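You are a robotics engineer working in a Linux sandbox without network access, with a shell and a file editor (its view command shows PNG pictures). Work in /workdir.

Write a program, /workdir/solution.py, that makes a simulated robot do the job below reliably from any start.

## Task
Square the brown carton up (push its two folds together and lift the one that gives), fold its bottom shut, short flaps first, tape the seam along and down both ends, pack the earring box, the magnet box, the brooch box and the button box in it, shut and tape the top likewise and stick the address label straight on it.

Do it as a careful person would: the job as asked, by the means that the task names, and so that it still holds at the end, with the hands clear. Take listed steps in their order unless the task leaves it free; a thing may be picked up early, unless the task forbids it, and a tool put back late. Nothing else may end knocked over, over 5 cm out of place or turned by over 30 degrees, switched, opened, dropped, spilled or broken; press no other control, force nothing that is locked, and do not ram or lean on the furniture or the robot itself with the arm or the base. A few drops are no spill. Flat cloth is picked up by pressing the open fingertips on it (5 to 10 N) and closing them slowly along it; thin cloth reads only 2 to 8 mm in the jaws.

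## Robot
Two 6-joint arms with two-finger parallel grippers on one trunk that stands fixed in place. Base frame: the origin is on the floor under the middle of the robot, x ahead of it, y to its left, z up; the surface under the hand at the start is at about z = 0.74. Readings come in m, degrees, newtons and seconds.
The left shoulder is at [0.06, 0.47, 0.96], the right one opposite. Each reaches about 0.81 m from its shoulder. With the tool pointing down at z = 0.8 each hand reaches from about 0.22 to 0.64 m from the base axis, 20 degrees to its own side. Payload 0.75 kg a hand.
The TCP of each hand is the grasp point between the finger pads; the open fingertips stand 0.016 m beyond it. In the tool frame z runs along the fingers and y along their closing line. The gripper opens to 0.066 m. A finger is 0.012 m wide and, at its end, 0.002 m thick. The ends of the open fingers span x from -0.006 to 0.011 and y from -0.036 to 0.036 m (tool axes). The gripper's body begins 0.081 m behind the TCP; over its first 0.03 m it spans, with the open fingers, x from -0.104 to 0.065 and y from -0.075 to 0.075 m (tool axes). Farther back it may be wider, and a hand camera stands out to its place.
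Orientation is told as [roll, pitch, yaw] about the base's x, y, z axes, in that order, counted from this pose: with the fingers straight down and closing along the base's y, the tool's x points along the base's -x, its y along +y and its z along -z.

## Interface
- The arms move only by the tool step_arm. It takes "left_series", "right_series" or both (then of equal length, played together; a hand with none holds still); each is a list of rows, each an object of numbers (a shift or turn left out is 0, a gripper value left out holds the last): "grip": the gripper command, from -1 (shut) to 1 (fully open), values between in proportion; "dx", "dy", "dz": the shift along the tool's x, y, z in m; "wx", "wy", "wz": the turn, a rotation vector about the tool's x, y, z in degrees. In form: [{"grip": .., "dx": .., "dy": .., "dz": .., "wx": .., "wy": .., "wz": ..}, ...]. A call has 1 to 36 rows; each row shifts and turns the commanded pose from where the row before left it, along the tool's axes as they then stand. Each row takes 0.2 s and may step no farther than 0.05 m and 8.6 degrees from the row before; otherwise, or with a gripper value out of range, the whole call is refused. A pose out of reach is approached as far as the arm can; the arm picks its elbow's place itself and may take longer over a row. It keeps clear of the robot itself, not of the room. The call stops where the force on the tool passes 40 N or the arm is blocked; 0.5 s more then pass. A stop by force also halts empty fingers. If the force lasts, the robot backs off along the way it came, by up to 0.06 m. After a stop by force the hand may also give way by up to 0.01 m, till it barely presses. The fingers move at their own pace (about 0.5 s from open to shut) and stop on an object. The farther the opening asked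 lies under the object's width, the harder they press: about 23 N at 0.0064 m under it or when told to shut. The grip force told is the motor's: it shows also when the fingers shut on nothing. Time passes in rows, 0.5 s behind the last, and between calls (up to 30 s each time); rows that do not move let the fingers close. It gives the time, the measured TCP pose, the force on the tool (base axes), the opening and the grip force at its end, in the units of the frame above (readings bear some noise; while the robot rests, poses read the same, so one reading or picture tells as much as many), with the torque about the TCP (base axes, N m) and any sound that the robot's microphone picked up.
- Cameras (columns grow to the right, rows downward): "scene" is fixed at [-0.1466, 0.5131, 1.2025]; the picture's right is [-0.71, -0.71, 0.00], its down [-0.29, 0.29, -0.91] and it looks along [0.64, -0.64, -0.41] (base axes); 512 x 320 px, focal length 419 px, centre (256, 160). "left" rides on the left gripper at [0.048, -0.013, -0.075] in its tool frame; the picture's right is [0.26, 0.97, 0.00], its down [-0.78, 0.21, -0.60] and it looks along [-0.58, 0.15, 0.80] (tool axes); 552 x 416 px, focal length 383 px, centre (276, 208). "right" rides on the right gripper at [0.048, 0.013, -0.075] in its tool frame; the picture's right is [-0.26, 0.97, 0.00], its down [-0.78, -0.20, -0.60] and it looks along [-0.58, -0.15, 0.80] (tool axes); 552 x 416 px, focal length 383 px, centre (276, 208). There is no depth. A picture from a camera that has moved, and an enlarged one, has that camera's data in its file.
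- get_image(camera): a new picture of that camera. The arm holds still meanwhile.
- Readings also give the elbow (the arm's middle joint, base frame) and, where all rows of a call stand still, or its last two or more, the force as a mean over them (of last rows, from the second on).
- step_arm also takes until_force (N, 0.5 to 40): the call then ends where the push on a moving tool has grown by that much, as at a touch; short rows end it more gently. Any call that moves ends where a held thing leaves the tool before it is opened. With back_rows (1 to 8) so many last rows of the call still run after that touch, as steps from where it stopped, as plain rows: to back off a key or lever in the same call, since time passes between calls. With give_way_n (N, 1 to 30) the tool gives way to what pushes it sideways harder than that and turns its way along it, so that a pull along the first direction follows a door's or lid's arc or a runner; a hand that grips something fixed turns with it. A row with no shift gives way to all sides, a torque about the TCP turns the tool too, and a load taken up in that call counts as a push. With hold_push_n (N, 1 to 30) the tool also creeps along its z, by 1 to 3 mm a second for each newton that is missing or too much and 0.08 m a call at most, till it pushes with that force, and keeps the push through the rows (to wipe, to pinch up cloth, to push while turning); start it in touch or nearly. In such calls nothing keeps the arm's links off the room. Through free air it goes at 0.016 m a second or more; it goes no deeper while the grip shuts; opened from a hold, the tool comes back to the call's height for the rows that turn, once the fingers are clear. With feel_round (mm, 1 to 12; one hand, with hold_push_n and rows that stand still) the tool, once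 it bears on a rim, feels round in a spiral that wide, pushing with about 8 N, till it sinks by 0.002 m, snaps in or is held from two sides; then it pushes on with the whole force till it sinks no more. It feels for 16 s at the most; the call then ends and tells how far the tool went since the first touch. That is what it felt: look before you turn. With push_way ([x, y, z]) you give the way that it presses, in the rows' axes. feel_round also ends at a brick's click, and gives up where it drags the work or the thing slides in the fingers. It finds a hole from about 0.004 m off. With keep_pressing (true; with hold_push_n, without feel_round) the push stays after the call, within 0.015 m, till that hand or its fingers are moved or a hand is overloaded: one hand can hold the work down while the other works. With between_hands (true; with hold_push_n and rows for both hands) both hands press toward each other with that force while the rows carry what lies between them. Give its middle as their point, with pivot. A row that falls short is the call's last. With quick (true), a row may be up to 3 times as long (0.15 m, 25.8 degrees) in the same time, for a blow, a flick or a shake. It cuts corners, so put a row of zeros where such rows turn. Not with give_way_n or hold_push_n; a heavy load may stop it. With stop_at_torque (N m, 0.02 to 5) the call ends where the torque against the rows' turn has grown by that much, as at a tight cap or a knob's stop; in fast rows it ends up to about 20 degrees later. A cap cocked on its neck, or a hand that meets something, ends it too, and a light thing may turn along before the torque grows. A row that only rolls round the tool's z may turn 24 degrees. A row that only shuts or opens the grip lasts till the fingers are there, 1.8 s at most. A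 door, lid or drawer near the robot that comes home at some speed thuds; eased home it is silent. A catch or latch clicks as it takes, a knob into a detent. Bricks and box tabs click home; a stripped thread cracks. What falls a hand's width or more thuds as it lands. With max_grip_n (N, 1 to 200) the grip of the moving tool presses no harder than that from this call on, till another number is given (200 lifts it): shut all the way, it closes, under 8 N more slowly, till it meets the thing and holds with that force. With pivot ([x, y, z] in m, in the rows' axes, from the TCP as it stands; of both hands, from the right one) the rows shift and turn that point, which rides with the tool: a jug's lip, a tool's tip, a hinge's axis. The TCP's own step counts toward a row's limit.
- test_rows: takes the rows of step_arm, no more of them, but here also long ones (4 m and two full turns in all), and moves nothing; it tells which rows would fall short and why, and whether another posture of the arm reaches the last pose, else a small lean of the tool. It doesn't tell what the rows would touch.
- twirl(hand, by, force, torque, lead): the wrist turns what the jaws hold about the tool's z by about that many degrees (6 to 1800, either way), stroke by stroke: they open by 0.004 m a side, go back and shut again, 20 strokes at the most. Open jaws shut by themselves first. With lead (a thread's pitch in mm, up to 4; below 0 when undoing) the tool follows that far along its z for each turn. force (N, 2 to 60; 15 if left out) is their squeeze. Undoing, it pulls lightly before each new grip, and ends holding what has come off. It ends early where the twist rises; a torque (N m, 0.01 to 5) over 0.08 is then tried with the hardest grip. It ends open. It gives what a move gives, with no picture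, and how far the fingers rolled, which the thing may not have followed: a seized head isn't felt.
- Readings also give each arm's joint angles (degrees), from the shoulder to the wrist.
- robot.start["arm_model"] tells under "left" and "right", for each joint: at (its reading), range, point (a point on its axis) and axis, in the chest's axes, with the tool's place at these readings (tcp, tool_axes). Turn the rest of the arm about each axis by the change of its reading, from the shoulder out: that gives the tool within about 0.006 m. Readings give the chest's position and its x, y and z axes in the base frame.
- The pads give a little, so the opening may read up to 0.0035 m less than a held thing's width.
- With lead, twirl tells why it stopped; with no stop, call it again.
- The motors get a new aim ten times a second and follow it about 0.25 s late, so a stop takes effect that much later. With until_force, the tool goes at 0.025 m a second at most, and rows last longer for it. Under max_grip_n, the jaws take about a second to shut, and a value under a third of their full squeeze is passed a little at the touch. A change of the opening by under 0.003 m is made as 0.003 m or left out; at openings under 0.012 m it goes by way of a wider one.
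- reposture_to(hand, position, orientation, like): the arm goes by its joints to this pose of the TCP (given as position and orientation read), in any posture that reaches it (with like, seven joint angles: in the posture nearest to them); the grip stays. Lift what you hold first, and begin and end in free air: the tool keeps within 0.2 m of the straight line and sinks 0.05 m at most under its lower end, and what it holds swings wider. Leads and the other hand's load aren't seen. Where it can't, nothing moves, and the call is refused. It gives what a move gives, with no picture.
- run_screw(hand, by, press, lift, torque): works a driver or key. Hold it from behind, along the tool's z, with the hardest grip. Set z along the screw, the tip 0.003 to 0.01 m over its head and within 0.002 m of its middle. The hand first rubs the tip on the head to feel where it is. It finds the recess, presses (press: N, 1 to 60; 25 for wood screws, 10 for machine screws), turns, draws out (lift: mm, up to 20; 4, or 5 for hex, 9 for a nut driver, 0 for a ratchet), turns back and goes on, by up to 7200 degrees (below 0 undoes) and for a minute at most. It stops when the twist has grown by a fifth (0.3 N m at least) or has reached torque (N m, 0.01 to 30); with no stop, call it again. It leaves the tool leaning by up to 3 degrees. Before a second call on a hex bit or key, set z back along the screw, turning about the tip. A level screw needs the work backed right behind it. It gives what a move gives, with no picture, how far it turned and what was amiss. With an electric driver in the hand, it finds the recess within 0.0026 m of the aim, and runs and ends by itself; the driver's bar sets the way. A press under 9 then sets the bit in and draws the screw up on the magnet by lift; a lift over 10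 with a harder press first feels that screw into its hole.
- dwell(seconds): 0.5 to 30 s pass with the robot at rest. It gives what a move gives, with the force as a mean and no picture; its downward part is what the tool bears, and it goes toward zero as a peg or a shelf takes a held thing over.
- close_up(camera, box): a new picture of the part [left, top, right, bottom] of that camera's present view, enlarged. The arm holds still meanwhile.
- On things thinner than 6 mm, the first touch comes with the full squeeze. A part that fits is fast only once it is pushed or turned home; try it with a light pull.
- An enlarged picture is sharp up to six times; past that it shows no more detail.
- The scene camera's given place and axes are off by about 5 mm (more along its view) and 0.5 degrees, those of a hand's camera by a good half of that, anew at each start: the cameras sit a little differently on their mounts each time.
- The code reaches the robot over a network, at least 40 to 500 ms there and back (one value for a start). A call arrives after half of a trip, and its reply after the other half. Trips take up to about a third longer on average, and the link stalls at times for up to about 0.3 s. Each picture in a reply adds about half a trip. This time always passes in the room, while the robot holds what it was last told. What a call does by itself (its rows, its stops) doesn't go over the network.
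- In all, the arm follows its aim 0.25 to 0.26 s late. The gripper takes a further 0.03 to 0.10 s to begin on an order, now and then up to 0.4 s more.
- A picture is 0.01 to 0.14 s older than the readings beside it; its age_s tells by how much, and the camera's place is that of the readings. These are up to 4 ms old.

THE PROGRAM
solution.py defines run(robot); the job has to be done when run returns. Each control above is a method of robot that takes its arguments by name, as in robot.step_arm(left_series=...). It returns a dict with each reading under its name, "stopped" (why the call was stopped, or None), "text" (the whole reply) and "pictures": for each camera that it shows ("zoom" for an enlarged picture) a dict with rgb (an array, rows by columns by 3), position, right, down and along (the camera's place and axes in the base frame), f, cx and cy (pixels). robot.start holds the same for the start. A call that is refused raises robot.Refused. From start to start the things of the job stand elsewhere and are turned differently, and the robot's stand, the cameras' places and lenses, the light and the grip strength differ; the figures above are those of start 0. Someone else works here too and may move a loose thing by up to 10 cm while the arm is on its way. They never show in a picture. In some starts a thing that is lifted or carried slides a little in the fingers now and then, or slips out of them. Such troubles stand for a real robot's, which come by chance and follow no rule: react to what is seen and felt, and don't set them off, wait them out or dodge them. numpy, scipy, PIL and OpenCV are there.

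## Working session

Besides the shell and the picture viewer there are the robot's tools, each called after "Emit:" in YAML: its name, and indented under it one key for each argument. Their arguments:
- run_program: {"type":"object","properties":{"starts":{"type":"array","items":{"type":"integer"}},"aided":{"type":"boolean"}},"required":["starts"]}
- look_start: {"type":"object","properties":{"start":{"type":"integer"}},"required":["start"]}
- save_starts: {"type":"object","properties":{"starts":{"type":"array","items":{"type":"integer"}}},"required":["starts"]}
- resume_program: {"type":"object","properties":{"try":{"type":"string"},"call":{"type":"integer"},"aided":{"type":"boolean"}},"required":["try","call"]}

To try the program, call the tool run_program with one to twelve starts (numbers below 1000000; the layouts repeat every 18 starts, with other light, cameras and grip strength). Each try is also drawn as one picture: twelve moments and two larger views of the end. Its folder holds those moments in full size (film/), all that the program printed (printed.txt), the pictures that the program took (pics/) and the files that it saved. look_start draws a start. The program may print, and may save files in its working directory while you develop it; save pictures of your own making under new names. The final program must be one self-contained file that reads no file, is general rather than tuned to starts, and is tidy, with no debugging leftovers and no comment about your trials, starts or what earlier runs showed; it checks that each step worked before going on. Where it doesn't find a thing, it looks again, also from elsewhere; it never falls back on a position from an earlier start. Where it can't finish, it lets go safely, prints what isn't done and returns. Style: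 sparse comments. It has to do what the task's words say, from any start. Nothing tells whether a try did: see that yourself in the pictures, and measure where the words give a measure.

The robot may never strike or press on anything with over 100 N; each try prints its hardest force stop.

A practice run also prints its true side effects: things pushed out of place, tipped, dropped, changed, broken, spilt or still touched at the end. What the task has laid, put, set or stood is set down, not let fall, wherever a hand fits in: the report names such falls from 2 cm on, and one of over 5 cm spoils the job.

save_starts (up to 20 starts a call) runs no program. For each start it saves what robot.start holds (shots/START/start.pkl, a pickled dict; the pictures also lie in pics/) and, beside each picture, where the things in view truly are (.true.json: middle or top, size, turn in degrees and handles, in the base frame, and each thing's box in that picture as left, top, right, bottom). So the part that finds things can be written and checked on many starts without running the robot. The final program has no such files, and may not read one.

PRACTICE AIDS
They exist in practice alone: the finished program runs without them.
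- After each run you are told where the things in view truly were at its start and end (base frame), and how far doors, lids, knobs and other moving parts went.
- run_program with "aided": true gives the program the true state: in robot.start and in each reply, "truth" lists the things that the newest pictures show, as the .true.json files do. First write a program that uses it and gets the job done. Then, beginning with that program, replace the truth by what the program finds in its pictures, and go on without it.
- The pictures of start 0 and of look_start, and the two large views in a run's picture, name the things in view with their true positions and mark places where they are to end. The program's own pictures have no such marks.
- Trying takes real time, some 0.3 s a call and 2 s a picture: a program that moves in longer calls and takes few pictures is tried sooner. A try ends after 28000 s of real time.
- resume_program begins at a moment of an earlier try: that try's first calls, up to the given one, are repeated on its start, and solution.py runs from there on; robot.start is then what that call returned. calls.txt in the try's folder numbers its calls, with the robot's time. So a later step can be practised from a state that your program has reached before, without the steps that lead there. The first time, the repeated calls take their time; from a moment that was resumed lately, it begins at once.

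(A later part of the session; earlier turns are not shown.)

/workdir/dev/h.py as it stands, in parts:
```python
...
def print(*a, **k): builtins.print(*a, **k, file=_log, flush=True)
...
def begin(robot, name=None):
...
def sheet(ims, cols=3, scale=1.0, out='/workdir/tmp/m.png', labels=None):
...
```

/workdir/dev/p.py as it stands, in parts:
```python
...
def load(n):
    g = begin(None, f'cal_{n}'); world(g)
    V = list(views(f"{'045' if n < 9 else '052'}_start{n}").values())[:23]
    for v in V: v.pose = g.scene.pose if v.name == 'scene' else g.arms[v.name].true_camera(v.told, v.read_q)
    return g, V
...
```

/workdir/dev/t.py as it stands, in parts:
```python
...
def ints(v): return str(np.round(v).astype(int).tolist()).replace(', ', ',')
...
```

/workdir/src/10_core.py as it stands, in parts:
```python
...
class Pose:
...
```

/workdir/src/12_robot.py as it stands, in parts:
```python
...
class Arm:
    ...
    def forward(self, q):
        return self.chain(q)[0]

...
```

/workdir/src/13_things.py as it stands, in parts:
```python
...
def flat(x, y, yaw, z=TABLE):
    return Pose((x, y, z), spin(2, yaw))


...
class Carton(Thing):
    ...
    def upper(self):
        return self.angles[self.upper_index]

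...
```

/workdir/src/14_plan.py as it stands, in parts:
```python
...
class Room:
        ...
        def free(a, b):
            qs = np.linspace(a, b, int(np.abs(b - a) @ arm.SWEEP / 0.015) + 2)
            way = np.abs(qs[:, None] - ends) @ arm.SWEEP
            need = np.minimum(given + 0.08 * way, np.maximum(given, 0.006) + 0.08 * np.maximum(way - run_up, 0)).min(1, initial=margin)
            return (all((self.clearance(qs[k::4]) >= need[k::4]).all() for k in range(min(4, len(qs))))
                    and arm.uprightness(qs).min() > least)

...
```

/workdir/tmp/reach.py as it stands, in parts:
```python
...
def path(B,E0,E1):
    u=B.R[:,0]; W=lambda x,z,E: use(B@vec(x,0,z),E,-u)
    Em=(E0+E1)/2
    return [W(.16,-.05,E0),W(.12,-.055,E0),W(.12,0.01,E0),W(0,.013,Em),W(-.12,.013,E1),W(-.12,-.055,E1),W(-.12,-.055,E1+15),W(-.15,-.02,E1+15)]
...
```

```bash
cd /workdir; cat > tmp/l1.py <<'E'
import sys; sys.path.insert(0,'/workdir/dev')
from t import *
run=sys.argv[1]
for s in sys.argv[2:]:
    g=begin(None,f'see_{s}'); L=np.loadtxt(f'runs/{run}_start{s}/lag.txt'); log=open(f'runs/{run}_start{s}/log.txt').read().split('\n')
    for i,l in enumerate(log):
        m_=re.match(r'#(\d+) lift a fold: \[(.*), (.*?)\]',l)
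        if not m_: continue
        n=int(m_[1]); lean=float(m_[3]); nxt=[x for x in log[i+1:] if 'carton [' in x]
        u=re.search(r'#(\d+)-(\d+) carton \[(.*?)\] yaw (-?\d+).*?\[(-?\d+)',nxt[0]); o=re.search(r'#(\d+)-(\d+) carton \[(.*?)\] yaw (-?\d+).*?\[(-?\d+)',nxt[1])
        c=np.array(eval(u[3]))/1000; c2=np.array(eval(o[3]))/1000; G=flat(c[0],c[1],float(u[4]))@Pose((-0.075,0,0))
        out={1:[],-1:[]}
        for r in L[(L[:,0]>int(u[2]))&(L[:,0]<int(o[1]))]:
            a=g.left if r[1]>0 else g.right; T=a.forward(r[8:14]+a.offset)
            p=G.inv@(T@(vec(0.003+0.008*np.sign(lean),-0.002,0.016) if r[1]>0 else TIP-0.034*Y))*1000
            if p[2]<20: out[r[1]].append(f'{p[1]:.0f}/{p[2]:.1f}' if r[1]>0 else f'{p[2]:.1f}')
        print(s,n,f'lean{lean:.0f}','OK ' if int(o[5])>8 else 'bad',ints((G.R.T@(c2-c))[:2]*1000),'L',' '.join(out[1]),'| R',' '.join(out[-1]))
E
python3 tmp/l1.py 081 18 21 22 24 26 28 29 31 35 | cut -c1-200
```

```text
18 181 lean20 bad [-22,3] L -132/-1.8 -132/11.8 -131/6.5 -131/8.4 -131/7.1 -131/6.6 -119/2.3 -119/1.2 -119/1.1 | R 0.9 11.5 4.3 2.6 2.1 3.1 2.5
18 206 lean20 bad [-25,5] L -132/-1.7 -130/16.7 -129/13.8 -130/6.1 -132/5.5 -132/6.4 -119/5.8 -119/1.3 -119/1.2 | R 0.9 9.4 2.6 2.4 2.4 3.1 3.3
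18 232 lean20 bad [-24,3] L -132/-1.5 -130/14.2 -128/12.6 -131/5.1 -132/2.5 -131/4.4 -118/4.3 -119/1.5 -119/1.4 | R 1.1 8.1 1.6 3.4 3.1 3.4
21 165 lean20 OK  [-3,4] L -131/2.4 -131/2.3 -131/12.1 -128/12.8 -131/6.7 -133/5.8 -132/8.0 -118/8.6 -119/5.3 | R 2.9 3.3 11.7 5.7 5.3 4.8
22 241 lean0 OK  [-4,4] L -133/-1.1 -132/11.6 -132/7.5 -131/5.6 -131/5.9 -131/7.0 -117/6.7 -119/1.9 | R 0.9 8.3 4.5 2.6 1.6
24 333 lean35 bad [-25,6] L -130/0.1 -130/11.1 -129/7.5 -130/7.0 -132/5.4 -133/5.2 -120/6.9 -120/2.8 | R 0.7 9.1 2.7 2.6 3.6 2.8 2.4
24 388 lean20 bad [-34,4] L -131/0.0 -132/10.9 -132/6.3 -118/5.8 -118/2.7 | R 0.5 8.9 3.5 3.4 3.0 2.9 3.6
24 426 lean20 bad [-1,2] L -132/0.3 -131/12.5 -131/11.3 -130/7.4 -131/4.7 -131/4.5 -119/3.9 -119/2.9 | R 0.2 8.7 4.2 1.7 3.1 5.3
24 449 lean20 OK  [-4,3] L -132/0.2 -131/10.5 -132/7.1 -131/5.5 -131/6.2 -131/7.0 -118/6.7 -118/2.8 | R 0.1 8.6 4.4 1.1 3.4 5.1 5.7
26 93 lean35 bad [7,4] L -134/3.9 -134/4.0 -133/13.0 -132/11.7 -132/8.1 -133/6.9 -132/8.3 -119/8.7 -119/6.7 | R 2.3 8.5 2.6 2.6 2.7
26 118 lean35 bad [-25,4] L -132/3.7 -130/16.1 -130/11.6 -129/11.8 -131/10.3 -119/10.5 -120/6.4 | R 2.0 8.9 3.3 2.8
26 142 lean20 OK  [-3,0] L -135/4.2 -134/16.7 -133/11.3 -131/11.2 -130/11.0 -130/9.8 -117/9.4 -118/6.7 | R 2.1 8.5 3.9 3.1
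28 259 lean20 bad [-24,6] L -135/1.3 -133/16.0 -132/12.0 -134/3.4 -133/3.2 -132/5.3 -118/5.7 -118/4.1 | R 2.3 10.0 4.9 3.0 3.1 3.2
28 284 lean20 bad [-27,3] L -132/1.2 -131/11.9 -130/7.8 -132/6.2 -132/7.1 -121/5.6 -120/4.0 | R 2.3 9.4 3.9 3.6 3.1 2.7
28 307 lean20 bad [-26,5] L -133/0.9 -132/13.7 -131/7.7 -131/6.2 -119/5.5 -118/3.7 | R 2.2 8.3 5.2 3.8 2.6 2.8
28 331 lean0 OK  [-3,1] L -135/1.5 -133/12.3 -132/6.6 -132/6.7 -119/5.9 -119/4.5 | R 2.1 7.7 3.2 3.4 2.3 3.0 2.8
29 269 lean44 bad [-23,6] L -130/3.4 -131/3.4 -130/15.7 -129/9.6 -131/9.9 -131/10.0 -118/12.1 -117/11.2 -122/6.2 -120/5.6 | R 4.1 5.0 11.9 7.6 5.5 6.8 5.4 5.4
29 310 lean44 bad [-23,5] L -133/3.3 -131/12.9 -131/8.9 -131/9.0 -133/9.4 -121/11.0 -120/6.1 | R 4.5 11.8 7.2 6.7 4.9 5.2 4.9
29 367 lean0 OK  [-3,1] L -135/4.6 -132/11.8 -132/8.6 -131/9.7 -130/10.2 -118/8.8 -118/7.7 | R 4.6 11.7 7.5 5.2 6.1 5.6 5.0
31 147 lean20 bad [-25,4] L -135/0.8 -134/14.1 -133/10.2 -132/7.1 -132/5.8 -119/6.1 -119/3.8 | R 1.2 9.7 4.7 3.0 1.9 2.6 1.7
31 185 lean20 bad [-32,7] L -134/0.7 -133/14.1 -133/8.0 -131/6.4 -131/4.9 -118/6.6 -117/3.4 | R 1.2 10.3 4.2 2.3 3.0 3.2
31 241 lean20 bad [-21,3] L -134/0.9 -132/12.5 -133/8.6 -131/5.7 -131/3.6 -117/4.5 -117/3.7 | R 1.0 10.0 4.2 2.5 2.9 3.2 2.6
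31 266 lean20 OK  [-4,1] L -132/0.4 -130/12.0 -130/7.6 -130/5.3 -131/7.7 -131/5.7 -118/7.8 -118/3.5 | R 1.2 11.3 5.8 2.1 2.5 1.6
35 292 lean44 bad [-21,6] L -134/-1.3 -131/11.7 -131/6.8 -133/5.9 -132/5.8 -118/6.0 -118/1.5 -118/1.5 | R 0.4 8.9 4.6 3.1 1.2
35 317 lean44 bad [-26,9] L -133/-1.3 -131/9.6 -131/4.8 -131/5.1 -132/6.4 -130/6.3 -118/4.9 -118/1.5 -118/1.4 | R 0.3 8.0 2.8 2.8
35 401 lean44 bad [16,8] L -134/-1.5 -131/13.0 -132/6.4 -130/6.7 -116/5.9 -116/0.9 -116/0.8 | R -0.4 8.8 4.2 3.0 0.6
35 423 lean44 bad [-24,6] L -136/-1.6 -131/14.2 -132/7.7 -133/7.1 -132/6.5 -133/5.2 -120/5.0 -120/1.1 -120/1.0 | R -0.6 7.3 3.8 2.5
35 460 lean44 bad [-24,8] L -136/-1.7 -132/13.5 -133/7.3 -131/7.3 -134/5.9 -132/6.7 -119/5.9 -121/1.3 -121/1.2 | R -0.8 6.0 2.1 2.5 2.7 3.2
35 500 lean0 OK  [-3,0] L -137/-0.7 -134/12.5 -133/7.7 -131/5.8 -130/5.9 -132/5.0 -120/4.1 -120/2.2 | R -0.7 7.4 3.2 3.5 2.8 2.1 1.6
```

```bash
cd /workdir; grep -H -B3 "^TROUBLE.*out of reach" runs/081_start*/log.txt | grep -v "^--" | grep "TEXT\|TROUBLE" | sed 's/runs.081_start//; s/.log.txt//' | cut -c1-330; grep -A1 "^TROUBLE" runs/081_start25/log.txt | grep " at " | cut -c1-120; awk '$1>=207 && $1<=226' runs/081_start25/lag.txt | awk '{printf "%d %d q %d %d %d %d %d %d F %d %d %d\n",$1,$2,$9,$10,$11,$12,$13,$14,$15,$16,$17}' | grep " -1 q"
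```

```text
21-   TEXT 541 ["right hand out of reach, approached as far as the arm can: row 24 (row 24: the arm can't take that pose from this posture; short by 0.015 m and 4.0 degrees)"]
21:TROUBLE 542 seal Trouble('a move stopped short: out of reach')
24-   TEXT 658 ['heard: snap']
24-   TEXT 664 ["left hand out of reach, approached as far as the arm can: row 24 (row 24: the arm can't take that pose from this posture; short by 0.012 m and 4.0 degrees)"]
24:TROUBLE 665 seal Trouble('a move stopped short: out of reach')
25-   TEXT 233 ["left hand out of reach, approached as far as the arm can: row 14 (row 14: the arm can't take that pose from this posture; short by 0.039 m and 7.0 degrees)"]
25:TROUBLE 234 stand Trouble('a move stopped short: out of reach')
25-TROUBLE 313 stand Trouble('a move stopped short: stopped in row 4 (right hand): the force on the tool passed its limit at 40 N (the readings are from after the stop); the commanded pose is now the measured one')
25-   TEXT 316 ["left hand out of reach, approached as far as the arm can: row 9 (row 9: the arm can't take that pose from this posture; short by 0.008 m and 2.0 degrees)"]
25:TROUBLE 317 withdraw Trouble('a move stopped short: out of reach')
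26-   TEXT 836 ['heard: snap']
26-   TEXT 842 ["left hand out of reach, approached as far as the arm can: row 26 (row 26: the arm can't take that pose from this posture; short by 0.011 m and 4.0 degrees)"]
26:TROUBLE 843 seal2 Trouble('a move stopped short: out of reach')
28-   TEXT 968 ["left hand out of reach, approached as far as the arm can: row 8 (row 8: the arm can't take that pose from this posture; short by 0.014 m and 3.0 degrees)"]
28:TROUBLE 969 seal2 Trouble('a move stopped short: out of reach')
29-   TEXT 902 ["left hand out of reach, approached as far as the arm can: row 8 (row 8: the arm can't take that pose from this posture; short by 0.015 m and 4.0 degrees)"]
29:TROUBLE 903 seal2 Trouble('a move stopped short: out of reach')
31-   TEXT 838 ['heard: snap']
31-   TEXT 844 ["left hand out of reach, approached as far as the arm can: row 27 (row 27: the arm can't take that pose from this posture; short by 0.006 m and 2.0 degrees)"]
31:TROUBLE 845 seal2 Trouble('a move stopped short: out of reach')
35-   TEXT 1207 ["left hand out of reach, approached as far as the arm can: row 25 (row 25: the arm can't take that pose from this posture; short by 0.006 m and 3.0 degrees)"]
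35:TROUBLE 1208 w Trouble('a move stopped short: out of reach')
TROUBLE 225 stand Trouble('a move stopped short: stopped in row 5 (right hand): the force on the tool passed its limit a
      at erect > square > lift_fold > move > play
      at erect > square > lift_fold > reach > enter > travel > play
TROUBLE 257 stand Trouble('a move stopped short: stopped in row 4 (right hand): the force on the tool passed its limit a
      at erect > square > lift_fold > move > play
TROUBLE 313 stand Trouble('a move stopped short: stopped in row 4 (right hand): the force on the tool passed its limit a
      at erect > square > lift_fold > move > play
      at withdraw > travel > play
209 -1 q -10 14 144 67 42 -63 F 1 0 4
213 -1 q -10 14 144 67 42 -63 F 1 0 3
214 -1 q -10 14 144 66 42 -63 F -1 0 -5
216 -1 q -10 14 144 66 42 -63 F 0 -1 -8
218 -1 q -10 22 143 73 40 -73 F -12 -5 26
219 -1 q -9 21 143 73 40 -71 F 6 -2 -8
220 -1 q -9 22 143 74 40 -73 F -7 -1 9
221 -1 q -9 22 143 74 40 -73 F 3 1 5
222 -1 q -9 22 144 75 40 -73 F 5 2 6
226 -1 q -12 12 144 64 42 -61 F 6 0 -8
```

```bash
cd /workdir; ls runs/081_start24; for x in "21 541 -1" "24 664 1" "25 233 1" "25 316 1" "26 842 1" "28 968 1" "29 902 1" "31 844 1" "35 1207 1"; do set -- $x; echo -n "$1: "; awk -v n=$2 -v s=$3 '$1<=n && $2==s' runs/081_start$1/lag.txt | tail -2 | awk '{printf "#%d cmd %d %d %d %d %d %d read %d %d %d %d %d %d | ",$1,$3,$4,$5,$6,$7,$8,$9,$10,$11,$12,$13,$14}'; echo; done; python3 - <<'E'
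import pickle
s=pickle.load(open('/workdir/shots/0/start.pkl','rb'))
print(s['arm_model']['left']['range'])
E
```

```text
calls.txt
film
film.png
lag.txt
log.txt
pics
printed.txt
solution.py
v
21: #535 cmd 45 42 48 136 -89 17 read 45 42 48 135 -89 17 | #541 cmd 59 -18 111 -15 45 129 read 55 0 90 49 -1 78 | 
24: #663 cmd -35 -32 130 18 60 -44 read -35 -31 130 17 60 -43 | #664 cmd -42 17 70 125 -32 -12 read -39 0 92 97 0 -34 | 
25: #228 cmd -35 -32 130 18 60 -43 read -33 -33 131 15 58 -40 | #233 cmd -62 40 97 68 -16 -22 read -56 21 105 64 0 -35 | 
25: #315 cmd -60 42 94 88 -20 -37 read -60 40 92 87 -20 -36 | #316 cmd -35 -32 130 18 60 -43 read -53 17 102 48 0 -17 | 
26: #841 cmd -33 -32 130 12 62 -43 read -34 -31 131 13 60 -44 | #842 cmd -40 20 77 121 -26 -4 read -38 5 94 94 0 -21 | 
28: #966 cmd -34 29 43 115 -46 52 read -34 32 44 115 -46 52 | #968 cmd -84 37 63 103 72 59 read -55 33 51 104 0 63 | 
29: #900 cmd -34 28 44 114 -46 54 read -34 30 42 116 -47 52 | #902 cmd -84 37 62 101 71 64 read -55 32 50 121 0 48 | 
31: #843 cmd -35 -32 130 15 65 -42 read -35 -31 130 15 64 -43 | #844 cmd -42 20 77 124 -23 -3 read -40 7 91 108 0 -26 | 
35: #1202 cmd -36 -33 130 17 58 -41 read -37 -31 131 18 58 -42 | #1207 cmd -43 20 77 125 -29 -1 read -42 4 95 110 0 -33 | 
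[[-175.0, 175.0], [-104.0, 70.0], [0.0, 0.0], [2.0, 178.0], [-175.0, 175.0], [-105.0, 126.0], [-175.0, 175.0]]
```

```bash
cd /workdir; cat > tmp/l2.py <<'E'
import numpy as np, glob
for f in sorted(glob.glob('runs/081_start*/lag.txt')):
    L=np.loadtxt(f); out=[]
    for s in (1,-1):
        A=L[L[:,1]==s]; k=np.flatnonzero(A[:-1,12]*A[1:,12]<0)
        out.append(len(k))
    print(f[14:16],out,end='; ')
E
python3 tmp/l2.py; echo; awk '/^== seal /{f=1} f' runs/081_start21/log.txt | grep -v "MARK\|heard: rip" | sed 's/ roll .* d\([0-9]\)/ d\1/' | cut -c1-140 | head -75
```

```text
18 [4, 0]; 21 [23, 11]; 22 [2, 0]; 24 [22, 6]; 25 [10, 0]; 26 [18, 4]; 27 [8, 0]; 28 [24, 8]; 29 [38, 6]; 31 [18, 4]; 35 [36, 4]; 
== seal 278 493.3 04:23
#279 move the carton: [(0.420, -0.135, -42), (1, 32, 30, 0)] {l: (19, 27), r: (22, 42)} 0s
   unm #284-286 carton [444,-30,865] yaw -82 d6 a0.88/221 s1.1 err [-1,-2,-1] 0.0  0s
   obs #293-295 carton [419,-135,865] yaw -43 d4 a0.88/149 s1.4 err [0,-2,-1] 0.4  0s
#296 pick the tape gun up: [3, 42] {r: (38, 26)} 0s
   unm #301-302 gun [522,-555,773] yaw 7 d1 a0.85/48 s1.2 err [-1,0,-1] 0.3 0s
#307 hold the gun up: [0.13, 0.09, 80] {r: (31, 37)} 0s
   obs #310-313 gun [531,-243,1151] yaw -59 d7 a0.68/97 s1.2 err [-1,-3,0] 2s
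#314 tape the seam: [] {r: (33, 36)} 0s
   unm #318-318 carton [419,-136,865] yaw -43 d4 a0.86/120 s1.8 err [-1,-2,-1] 0.3  0s
#320 hold the carton: [-0.06, 42] {l: (30, 18)} 0s
      [121.   0. -42.] [114.  -1. -42.] 7 0.0221 [16.8  2.  -0.3]
      [121.   0. -22.] [112.  -3. -26.] 7 0.0221 [  4.6  -3.6 -12.6]
      [121.   0.  -3.] [111.  -2.  -8.] 7 0.0221 [  2.7  -3.9 -11.7]
      [86.  0. 12.] [88. -0. 15.] -2 0.0218 [ 3.3  1.8 17.1]
      [70. -0. 12.] [75. -3. 15.] -2 0.0218 [9.6 5.5 9. ]
      [50.  0. 12.] [56. -4. 15.] -2 0.0218 [10.5  5.2 10.8]
      [30. -0. 12.] [36. -4. 15.] -2 0.0218 [ 9.   6.7 11.9]
      [30. -0. 12.] [32. -5. 15.] 0 0.0218 [4.6 2.8 8.7]
      [ 0.  0. 12.] [ 6. -0. 15.] 0 0.0218 [ 1.7 -1.2 11.7]
      [-30.  -0.  12.] [-23.  -1.  11.] 0 0.0221 [ -2.3 -10.    0.5]
      [-60.   0.  12.] [-54.  -1.   9.] 0 0.0221 [ -0.8 -12.8  -0.3]
      [-90.   0.  12.] [-87.  -1.   7.] 0 0.0221 [  0.2 -13.8   0. ]
#343 hold the carton: [0, -55, 72, 1] {l: (9, 13)} 0s
      [-90.   0.  12.] [-92.   0.   8.] 5 0.0221 [ 0.8 11.6  4.1]
      [-104.    0.   12.] [-102.    1.    7.] 5 0.0221 [  0.6 -15.4  -2.4]
      [-121.   -0.  -12.] [-107.   -1.  -10.] 11 0.0228 [-3.6 20.4 -2.8]
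      [-121.   -0.  -30.] [-107.    0.  -30.] 11 0.0231 [-3.5  5.5  0.8]
      [-121.   -0.  -45.] [-106.   -1.  -45.] 11 0.0231 [-3.1  5.8  0.8]
      [-121.   -0.  -60.] [-106.   -1.  -60.] 11 0.0231 [-2.9  4.1  0.2]
      [-121.   -0.  -76.] [-105.    1.  -71.] 11 0.0231 [-3.8  7.3  3. ]
   TEXT 363 ['heard: snap']
   obs #367-372 carton [419,-137,866] yaw -42 d3 a0.81/257 s1.4 err [-1,-2,0] 0.4  1s
#372 hold the gun up: [0.13, 0.09, 80] {r: (35, 60)} 0s
   obs #375-378 gun [535,-241,1148] yaw -35 d8 a0.60/72 s1.9 err [3,-2,-3] 1s
#378 put the tape gun back: [0, 0, 0] {r: (38, 26)} 0s
   obs #386-388 gun [518,-559,773] yaw 9 d8 a0.93/85 s1.4 err [0,0,-1] 0.7 0s
      tape left [ 9.    9.    9.    9.    9.    9.    9.    9.   10.03 10.05  0.59  0.59  0.6 ] [0 0 0 0 0 0 0 1 2 2 3 4 4]
      tape right [ 0.6   0.64  0.59  0.57  0.51  0.46  0.38  0.28  0.14  0.01 -0.1  -0.19 -0.24] [4 4 4 4 4 4 4 4 4 4 4 3 1]
      tape left [0.41 0.58 0.69 0.74 0.8  0.81 0.79 0.75 0.82 0.79 0.83 0.8  0.79] [4 4 4 4 4 4 4 4 4 4 4 4 4]
      tape scene [-0.01 -0.01 -0.01] [4 4 4]
      tape left [-0.02 -0.02 -0.01] [4 4 4]
      tape left [-0.03 -0.01 -0.02] [4 4 4]
      tape left [-0.03 -0.03 -0.02] [4 4 4]
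TROUBLE 401 seal Trouble('the tape does not cover the seam')
      at seal
   obs #405-406 carton [419,-137,865] yaw -42 d20 a0.79/127 s1.7 err [-1,-2,-1] 0.3 [-1,-2,-16,-2,-7,-1,0,0,-1] 2s
== seal 406 790.4 04:41
      tape right [9. 9. 9. 9. 9. 9. 9. 9. 9. 9. 9. 9. 9.] [0 0 0 0 0 0 0 0 0 0 0 0 0]
      tape left [0.59 0.58 0.63 0.64 0.63 0.68 0.73 0.76 0.75 0.74 0.79 0.81 0.83] [4 4 4 4 4 4 4 4 4 4 4 4 4]
      tape scene [-0.   -0.01 -0.01] [4 4 4]
      tape left [-0.04 -0.03 -0.05] [4 4 4]
      tape left [-0.02  0.   -0.01] [4 4 4]
      tape left [-0.04 -0.03 -0.03] [4 4 4]
#419 pick the tape gun up: [0, 42] {r: (38, 28)} 0s
   unm #422-424 gun [518,-559,774] yaw 9 d1 a0.87/66 s1.1 err [0,0,-1] 0.6 0s
#429 hold the gun up: [0.13, 0.09, 80] {r: (31, 58)} 0s
   obs #432-436 gun [535,-241,1152] yaw -56 d5 a0.67/96 s1.2 err [0,-2,1] 1s
#437 tape the seam: [] {r: (34, 37)} 0s
   unm #440-440 carton [419,-137,865] yaw -42 d0 a0.76/119 s1.8 err [-1,-2,-1] 0.3 [-1,-2,-16,-2,-7,0,0,0,0] 0s
#442 hold the carton: [-0.06, 42] {l: (29, 19)} 0s
      [121.   0. -42.] [114.  -0. -42.] 7 0.0221 [18.3  2.6 -0.6]
      [121.   0. -22.] [113.  -1. -25.] 7 0.0224 [  4.2  -3.4 -12.3]
      [121.   0.  -3.] [112.  -1.  -6.] 7 0.0224 [  1.4  -4.1 -12.3]
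      [86. -0. 12.] [90.  2. 16.] -2 0.0218 [ 7.1  3.1 19.6]
      [70.  0. 12.] [76. -2. 16.] -2 0.0218 [10.5  4.5  9.3]
      [50. -0. 12.] [57. -3. 16.] -2 0.0218 [ 9.5  5.1 10.6]
      [30. -0. 12.] [36. -3. 16.] -2 0.0218 [ 9.7  5.4 11.1]
      [30. -0. 12.] [33. -3. 16.] 0 0.0218 [ 6.1  4.9 11.8]
      [ 0.  0. 12.] [ 7.  1. 16.] 0 0.0218 [ 1.4  0.2 13.9]
      [-30.   0.  12.] [-21.  -2.  10.] 0 0.0224 [ -3.2 -10.6   0.2]
      [-60.   0.  12.] [-54.  -3.   8.] 0 0.0224 [ -0.7 -11.8  -0.7]
      [-90.   0.  12.] [-86.  -2.   5.] 0 0.0224 [  0.  -14.3  -1.8]
#467 hold the carton: [0, -55, 72, -1] {l: (8, 13)} 0s
      [-90.   0.  12.] [-90.   0.   6.] 5 0.0224 [ 0.7 13.3  5. ]
```

```bash
cd /workdir; cat > dev/tp <<'E'
#!/usr/bin/env python3
# tp RUN : compact table of all tapings
import sys, glob, re, numpy as np
for f in sorted(glob.glob(f'/workdir/runs/{sys.argv[1]}_start*/log.txt')):
    s=open(f).read()
    for part in re.split(r'(?=#\d+ tape the seam)', s)[1:]:
        part=re.split(r'\n== ',part)[0]
        R=re.findall(r'\[ *(-?\d+)\. +-?\d+\. +(-?\d+)\.\] \[ *(-?\d+)\. +(-?\d+)\. +(-?\d+)\.\] (-?\d+) ([\d.]+) \[(.*?)\]',part)
        if not R: continue
        T=[[float(x) for x in t.split()] for t in re.findall(r'tape \w+ \[(.*?)\]',part)]; ends=[t for t in T if len(t)==3]
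        pick=lambda rows:' '.join(f"{r[2]}/{r[4]}g{float(r[6])*1e4-200:.0f}" for r in rows)
        obs=re.search(r'obs .* carton \S+ yaw \S+ .* d(\d+)',part)
        print(f.split('start')[1][:-8],part.split()[0],'|',pick(R[1:2]),'|',pick([R[k] for k in (5,8,10,11,13) if k<len(R)]),'|',pick(R[14:19:2]),'give',R[-1][5],'d',obs and obs[1],'snap' if 'snap' in part else 'NOSNAP','BAD' if 'not cover' in part else 'ok', ' '.join(''.join('+' if 0.13<x<5 else '-' if x<5 else '?' for x in t) for t in ends))
E
chmod +x dev/tp; dev/tp 081; dev/sv -r 081_start21 -c 4 -s 0.6 397 399 401 372 2>&1 | tail -1; ls runs/081_start21/v | sed -n '/^38[6-9]\|^39\|^40/p' | tr '\n' ' '
```

```text
21 #314 | 112/-26g21 | 56/15g18 6/15g18 -54/9g21 -87/7g21 -102/7g21 | -107/-10g28 -106/-45g31 -105/-71g31 give 11 d 3 snap BAD --- --- --- ---
21 #437 | 113/-25g24 | 57/16g18 7/16g18 -54/8g24 -86/5g24 -101/5g24 | -107/-12g28 -105/-45g28 -105/-74g28 give 11 d 5 snap ok 
24 #606 | 111/-25g21 | 53/13g18 8/13g18 -55/9g20 -88/7g20 -102/6g20 | -112/-11g23 -111/-46g25 -111/-77g25 give 8 d 0 snap ok 
24 #983 | 115/-22g21 | 53/14g18 7/14g18 -55/11g20 -88/9g20 -103/9g20 | -108/-9g23 -107/-42g23 -107/-74g25 give 10 d 5 snap ok +++ +++
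26 #284 | 112/-24g21 | 56/16g16 9/15g19 -54/9g21 -86/7g21 -100/6g21 | -108/-12g32 -107/-46g32 -106/-71g32 give 11 d 5 snap ok +++ +++ +++
26 #782 | 113/-22g21 | 54/13g16 5/13g16 -57/10g19 -87/8g19 -102/6g19 | -107/-10g24 -104/-44g27 -104/-74g27 give 11 d 0 snap ok 
26 #895 | 112/-23g24 | 53/14g16 6/13g19 -57/8g21 -89/7g21 -102/6g21 | -107/-9g24 -105/-45g27 -104/-74g27 give 11 d 5 snap ok +++ +++ +++
28 #459 | 112/-25g23 | 57/14g16 8/14g16 -51/11g18 -83/9g21 -98/8g21 | -105/-12g31 -105/-44g31 -104/-70g31 give 11 d 3 snap ok +++ +++ --- +++
28 #901 | 113/-25g23 | 54/14g16 7/14g16 -56/12g18 -87/11g18 -103/10g18 | -108/-8g27 -107/-43g27 -107/-74g27 give 11 d 4 snap ok 
29 #511 | 111/-24g24 | 54/16g16 8/15g18 -56/10g21 -89/8g24 -103/7g21 | -109/-13g29 -108/-46g29 -106/-71g29 give 11 d 4 snap ok +++ +++ +++
29 #938 | 111/-25g24 | 56/15g16 7/14g18 -58/7g26 -89/5g26 -103/3g26 | -107/-12g26 -106/-48g29 -106/-71g29 give 11 d 3 snap BAD -++ -++ -++
29 #1073 | 111/-25g29 | 55/14g18 7/14g18 -56/9g21 -88/7g21 -102/5g24 | -107/-9g21 -104/-44g24 -103/-76g24 give 11 d 9 snap BAD -++ -++ -++
29 #1186 | 109/-26g29 | 52/15g16 7/14g18 -58/8g24 -91/6g24 -102/5g24 | -106/-11g24 -105/-45g26 -104/-74g26 give 11 d 5 snap ok 
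31 #402 | 115/-22g21 | 55/14g16 10/15g16 -51/12g18 -85/11g18 -100/9g18 | -112/-10g23 -110/-45g23 -109/-76g23 give 8 d 5 snap ok +++ +++ +++
31 #787 | 113/-22g21 | 52/12g16 5/13g16 -55/10g18 -88/8g18 -102/7g18 | -113/-9g18 -112/-43g21 -111/-75g21 give 8 d 0 snap ok 
35 #648 | 106/-25g24 | 57/21g18 8/18g24 -52/8g31 -86/5g31 -100/3g28 | -110/-13g41 -110/-47g41 -111/-69g41 give 11 d 11 snap ok 
35 #788 | 107/-25g28 | 54/14g18 7/14g18 -55/3g28 -87/1g28 -99/2g24 | -106/-16g35 -105/-48g35 -105/-74g35 give 11 d 7 snap ok 
35 #1227 | 108/-27g28 | 56/10g18 11/8g21 -51/-0g31 -82/-3g31 -96/-1g24 | -103/-17g35 -103/-51g35 -102/-75g35 give 11 d 7 snap ok +++ --- +++
386_left.pkl 387_right.pkl 388_scene.pkl 389_left.pkl 392_right.pkl 394_left.pkl 395_scene.pkl 397_left.pkl 399_left.pkl 401_left.pkl 405_right.pkl 406_scene.pkl 407_right.pkl 
```

```bash
cd /workdir; cat > tmp/v1.py <<'E'
import sys; sys.path.insert(0,'/workdir/dev')
from t import *
def load(run,n):
    v=pickle.load(open(glob.glob(f'/workdir/runs/{run}/v/{n:03d}_*.pkl')[0],'rb')); v.free=v.free.astype(np.float32); return v
if __name__=='__main__':
    ims=[];lab=[]
    for a in sys.argv[3:]:
        s,ns=a.split(':')
        for n in ns.split(','): v=load(f'{sys.argv[1]}_start{s}',int(n)); ims.append(cv2.convertScaleAbs(v.rgb,alpha=1.2)); lab.append(f'{s}:{n} {v.name}')
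    sheet(ims,int(sys.argv[2].split('x')[0]),float(sys.argv[2].split('x')[1]),labels=lab)
E
cp tmp/v1.py dev/v1.py; ls runs/081_start29/v | sed -n '/^10[12]/p' | tr '\n' ' '; awk '/^== seal2 922/{f=1} f' runs/081_start29/log.txt | grep -E "obs|unm|tape|TROUBLE|TEXT.*snap" | grep -v "^#" | sed 's/ roll .* d\([0-9]\)/ d\1/' | cut -c1-130 | head -20
```

```text
1012_left.pkl 1013_right.pkl 1014_scene.pkl 1015_left.pkl 1016_scene.pkl 1020_right.pkl 1022_left.pkl 1024_left.pkl 1027_left.pkl 1029_left.pkl    unm #925-927 gun [493,-414,776] yaw -6 d0 a0.86/121 s1.0 err [0,-1,1] 0.5 0s
   obs #935-937 gun [460,-182,1078] yaw -49 d3 a0.76/129 s1.6 err [1,-1,0] 0s
   unm #942-942 carton [404,-132,792] yaw -43 d0 a0.64/174 s1.5 err [1,1,-2] 0.3 [0,0,0,0,0,0,-88,-105,-69] 0s
   TEXT 982 ['heard: snap, rip']
   TEXT 983 ['heard: snap, rip']
   TEXT 991 ['heard: snap']
   obs #996-996 carton [404,-133,792] yaw -43 d3 a0.81/94 s2.6 err [1,0,-1] 0.3  0s
   obs #998-1004 gun [516,-238,1073] yaw -46 d4 a0.58/165 s1.2 err [0,-2,-2] 2s
   obs #1012-1014 gun [490,-411,776] yaw -6 d6 a0.88/137 s1.2 err [-1,-1,1] 0.6 0s
      tape left [ 9.    9.    9.    9.    9.    9.    9.   10.   10.02 10.02  0.63  0.62  0.61] [0 0 0 0 0 0 1 2 2 2 3 4 4]
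      tape scene [0.62 0.58 0.55 0.55 0.54 0.55 8.92 8.92 8.92 8.96 9.06 9.   9.01] [3 3 2 1 1 1 0 0 0 0 0 0 0]
      tape right [ 0.58  0.59  0.54  0.49  0.43  0.35  0.27  0.16  0.03 -0.09 -0.17 -0.22 -0.22] [4 4 4 4 4 4 4 4 4 4 3 3 3]
      tape left [0.56 0.6  0.63 0.67 0.69 0.72 0.76 0.77 0.79 0.82 0.82 0.84 0.84] [4 4 4 4 4 4 4 4 4 4 4 4 4]
      tape left [-0.03  0.59  0.53] [4 4 4]
      tape left [-0.01  0.83  0.65] [4 3 4]
      tape left [-0.02  0.69  0.65] [4 4 4]
TROUBLE 1029 seal2 Trouble('the tape does not cover the seam')
   obs #1032-1043 carton [403,-133,793] yaw -43 d9 a0.84/452 s0.7 err [0,-1,0] 0.0 [0,0,0,0,0,-5,0,-6,0] 13s
      tape left [0.52 0.55 0.55 0.59 0.61 0.62 0.64 0.68 0.68 0.71 0.72 0.71 0.68] [3 4 4 4 4 4 4 4 4 4 4 4 4]
      tape right [ 0.6   0.6   0.63  0.61  0.6   0.53  0.49  0.38  0.31  0.21  0.07 -0.05 -0.12] [3 3 3 4 4 4 4 4 4 4 4 4 4]
```

```bash
cd /workdir; python3 dev/v1.py 081 4x0.62 21:397,399,401,394 29:1024,1027,1029,1022 && echo
```

```text
(no output)
```

View /workdir/tmp/m.png

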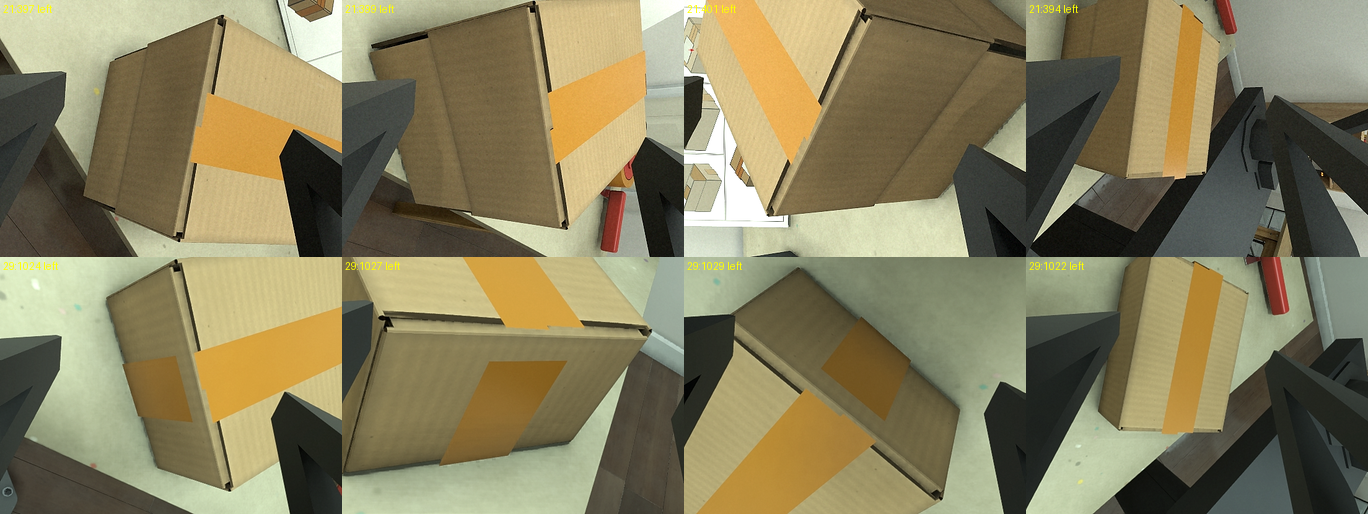

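```bash
cd /workdir; cat > tmp/l3.py <<'E'
import re,sys
for a in sys.argv[2:]:
    s,n=a.split(':'); t=open(f'runs/{sys.argv[1]}_start{s}/log.txt').read(); t=t[t.index(f'#{n} tape the seam'):]; t=t[:t.index('   obs')]
    o=[]
    for l in t.split('\n')[2:]:
        m=re.match(r' +\[ *(-?\d+)\. +\S+ +(-?\d+)\.\] \[ *(-?\d+)\. +(-?\d+)\. +(-?\d+)\.\]',l)
        if m: o.append(f'({m[1]},{m[2]})')
        elif 'TEXT' in l: o.append(l.split()[1][-2:]+''.join(w[0].upper() for w in re.findall('rip|snap|thud|click',l)))
        elif l.startswith('#'): o.append('|')
    print(a,' '.join(o))
E
python3 tmp/l3.py 081 21:314 21:437 29:511 29:938 29:1073 29:1186 31:402 24:606 35:648 35:1227 28:459
```

```text
21:314 | 24R (121,-42) 26R (121,-22) 27R (121,-3) 29R (86,12) 32R (70,12) 33R (50,12) 34R (30,12) 36R (30,12) 40R (0,12) 41R (-30,12) 42R (-60,12) 43R (-90,12) | (-90,12) 54R (-104,12) (-121,-12) (-121,-30) (-121,-45) (-121,-60) (-121,-76) 63S
21:437 | 48R (121,-42) 50R (121,-22) 51R (121,-3) 53R (86,12) (70,12) 57R (50,12) 58R (30,12) (30,12) 64R (0,12) 65R (-30,12) 66R (-60,12) 67R (-90,12) | (-90,12) 77R (-104,12) 79R (-121,-12) (-121,-30) (-121,-45) (-121,-60) (-121,-76) 94S
29:511 | 24R (121,-42) 26R (121,-22) 27R (121,-3) 29R (86,12) 32R (70,12) 33R (50,12) 34R (30,12) 36R (30,12) 40R (0,12) 41R (-30,12) 42R (-60,12) 43R (-90,12) | (-90,12) 54R (-104,12) 57R (-121,-12) (-121,-30) (-121,-45) (-121,-60) (-121,-76) 71S
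29:938 | 50R (121,-42) 52R (121,-22) 53R (121,-3) 55R (86,12) (70,12) 59R (50,12) 60R (30,12) (30,12) 66R (0,12) 67R (-30,12) 68R (-60,12) 69R (-90,12) | (-90,12) 77R (-104,12) (-121,-12) 82SR (-121,-30) 83SR (-121,-45) (-121,-60) (-121,-76) 91S
29:1073 | 82R (121,-42) 84R (121,-22) 85R (121,-3) 87R (86,12) 89R (70,12) 90R (50,12) 91R (30,12) (30,12) 97R (0,12) 98RR (-30,12) 99R (-60,12) 00R (-90,12) | (-90,12) 09R (-104,12) (-121,-12) (-121,-30) (-121,-45) (-121,-60) (-121,-76) 24S
29:1186 | 00R (121,-42) 03R (121,-22) 04R (121,-3) 06R (86,12) 09R (70,12) 10R (50,12) 11R (30,12) (30,12) 17R (0,12) 18R (-30,12) 19R (-60,12) 20R (-90,12) | (-90,12) 31R (-104,12) (-121,-12) (-121,-30) (-121,-45) (-121,-60) 39SR (-121,-76) 45S
31:402 | 12R (121,-42) 15R (121,-22) 16R (121,-3) 18R (86,12) (70,12) 21R (50,12) 22R (30,12) (30,12) 28R (0,12) 29R (-30,12) 30R (-60,12) 31R (-90,12) | (-90,12) 40R (-104,12) 42R (-121,-12) 44R (-121,-30) (-121,-45) (-121,-60) (-121,-76) 55S
24:606 | 16R (121,-42) 18R (121,-22) 19R (121,-3) 21R (86,12) (70,12) 24R (50,12) 25R (30,12) (30,12) 31R (0,12) 32R (-30,12) 33R (-60,12) 34R (-90,12) | (-90,12) 42R (-104,12) 44R (-121,-12) 46R (-121,-30) (-121,-45) (-121,-60) (-121,-76) 58S 64
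35:648 | (121,-42) 60R (121,-22) (121,-3) 62R 63R (86,12) 66R (70,12) 67R (50,12) 68R (30,12) (30,12) 74R (0,12) 75R (-30,12) 76R (-60,12) 77R (-90,12) | (-90,12) 87R (-104,12) 89SR (-121,-12) 92R (-121,-30) (-121,-45) (-121,-60) (-121,-76) 02S
35:1227 | 39R (121,-42) 42R (121,-22) 43R (121,-3) 45R (86,12) (70,12) 49R (50,12) 50R (30,12) 53R (30,12) (0,12) 56R (-30,12) 57R (-60,12) 58R (-90,12) | 61R (-90,12) (-104,12) 68R (-121,-12) 71R (-121,-30) 72SR (-121,-45) (-121,-60) 74R (-121,-76) 80S
28:459 | 72R (121,-42) 74R (121,-22) 75R (121,-3) 77R (86,12) (70,12) 80R (50,12) 81R (30,12) (30,12) 87R (0,12) 88RR (-30,12) 89R (-60,12) 90R (-90,12) | (-90,12) 96R (-104,12) 98R (-121,-12) 01R (-121,-30) (-121,-45) (-121,-60) (-121,-76) 12S
```

```bash
cd /workdir; grep -H "gun \[" runs/081_start{21,29,35}/log.txt | sed 's/runs.081_start//; s/.log.txt: *//' | awk '{split($2,a,/[#-]/); if (($1 ~ /^21/ && a[2]>480) || ($1 ~ /^29/ && a[2]>1100) || $1 ~ /^35/) print}' | cut -c1-110; grep -A3 "left the tool" runs/081_start{21,35}/log.txt | grep TEXT | cut -c1-200
```

```text
21obs #505-508 gun [539,-243,1144] yaw -36 d8 a0.55/79 s1.6 err [1,-2,-4] 1s
21obs #512-537 gun [550,-332,773] yaw 85 d0 a0.20/92 s12.0 err [-128,26,-27] 8.5 15s
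21unm #572-573 gun [550,-332,773] yaw 85 d0 a0.00/40 s2.0 err [-128,26,-27] 8.5 0s
21obs #574-597 gun [550,-332,773] yaw 85 d0 a0.38/432 s2.1 err [-128,26,-27] 8.5 17s
29obs #1135-1140 gun [517,-244,1077] yaw -46 d6 a0.59/176 s1.2 err [0,-2,-5] 2s
29obs #1147-1149 gun [488,-413,776] yaw -5 d11 a0.88/142 s1.2 err [-1,0,1] 0.3 0s
29unm #1173-1174 gun [488,-413,776] yaw -5 d0 a0.83/75 s1.1 err [-1,0,1] 0.4 0s
29obs #1182-1185 gun [524,-240,1077] yaw -42 d6 a0.79/121 s1.6 err [-1,-4,-1] 1s
29obs #1252-1268 gun [522,-250,1086] yaw -40 d14 a0.48/356 s1.0 err [0,-5,4] 7s
29obs #1280-1286 gun [521,-247,1089] yaw -44 d6 a0.66/179 s1.1 err [0,-1,-2] 2s
29obs #1294-1296 gun [491,-410,776] yaw -5 d7 a0.86/101 s1.2 err [-1,-1,1] -0.1 0s
35unm #634-635 gun [494,-524,768] yaw 9 d1 a0.92/57 s1.1 err [-2,0,0] 0.2 0s
35obs #643-647 gun [512,-230,1149] yaw -42 d4 a0.81/86 s1.5 err [-1,-1,-1] 1s
35obs #713-728 gun [516,-233,1162] yaw -34 d13 a0.43/327 s1.1 err [1,-5,13] 7s
35obs #744-751 gun [513,-229,1152] yaw -18 d19 a0.60/144 s1.3 err [-1,0,-1] 2s
35obs #759-761 gun [495,-519,768] yaw 14 d17 a0.96/106 s1.2 err [-2,0,0] 0.3 0s
35unm #773-775 gun [495,-520,769] yaw 14 d1 a0.87/78 s1.0 err [-2,-1,1] 0.3 0s
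35obs #784-787 gun [519,-229,1152] yaw -36 d6 a0.75/89 s1.4 err [-1,0,-1] 1s
35obs #857-872 gun [518,-237,1163] yaw -35 d12 a0.47/339 s1.1 err [1,-2,5] 7s
35obs #888-895 gun [514,-235,1160] yaw -38 d10 a0.65/141 s1.3 err [0,0,-1] 2s
35obs #902-904 gun [493,-521,768] yaw 12 d12 a0.91/64 s1.5 err [-3,-1,1] -0.1 0s
35unm #1190-1192 gun [493,-521,768] yaw 12 d0 a0.89/58 s1.1 err [-3,-1,1] -0.2 0s
35obs #1204-1205 gun [465,-551,769] yaw 39 d98 a0.90/73 s1.4 err [-2,-1,1] 0.4 0s
35unm #1211-1213 gun [465,-551,769] yaw 38 d2 a0.74/47 s1.3 err [-3,-1,1] -0.3 0s
35obs #1222-1226 gun [510,-241,1088] yaw -47 d3 a0.70/134 s1.1 err [-2,0,-2] 1s
35obs #1291-1296 gun [513,-246,1080] yaw -47 d9 a0.68/171 s1.3 err [-1,1,-1] 2s
35obs #1303-1305 gun [493,-520,768] yaw 12 d11 a0.95/122 s1.2 err [-2,-1,0] -0.3 0s
runs/081_start21/log.txt-   TEXT 509 ['heard: thud']
runs/081_start35/log.txt-   TEXT 1200 ['heard: thud']
```

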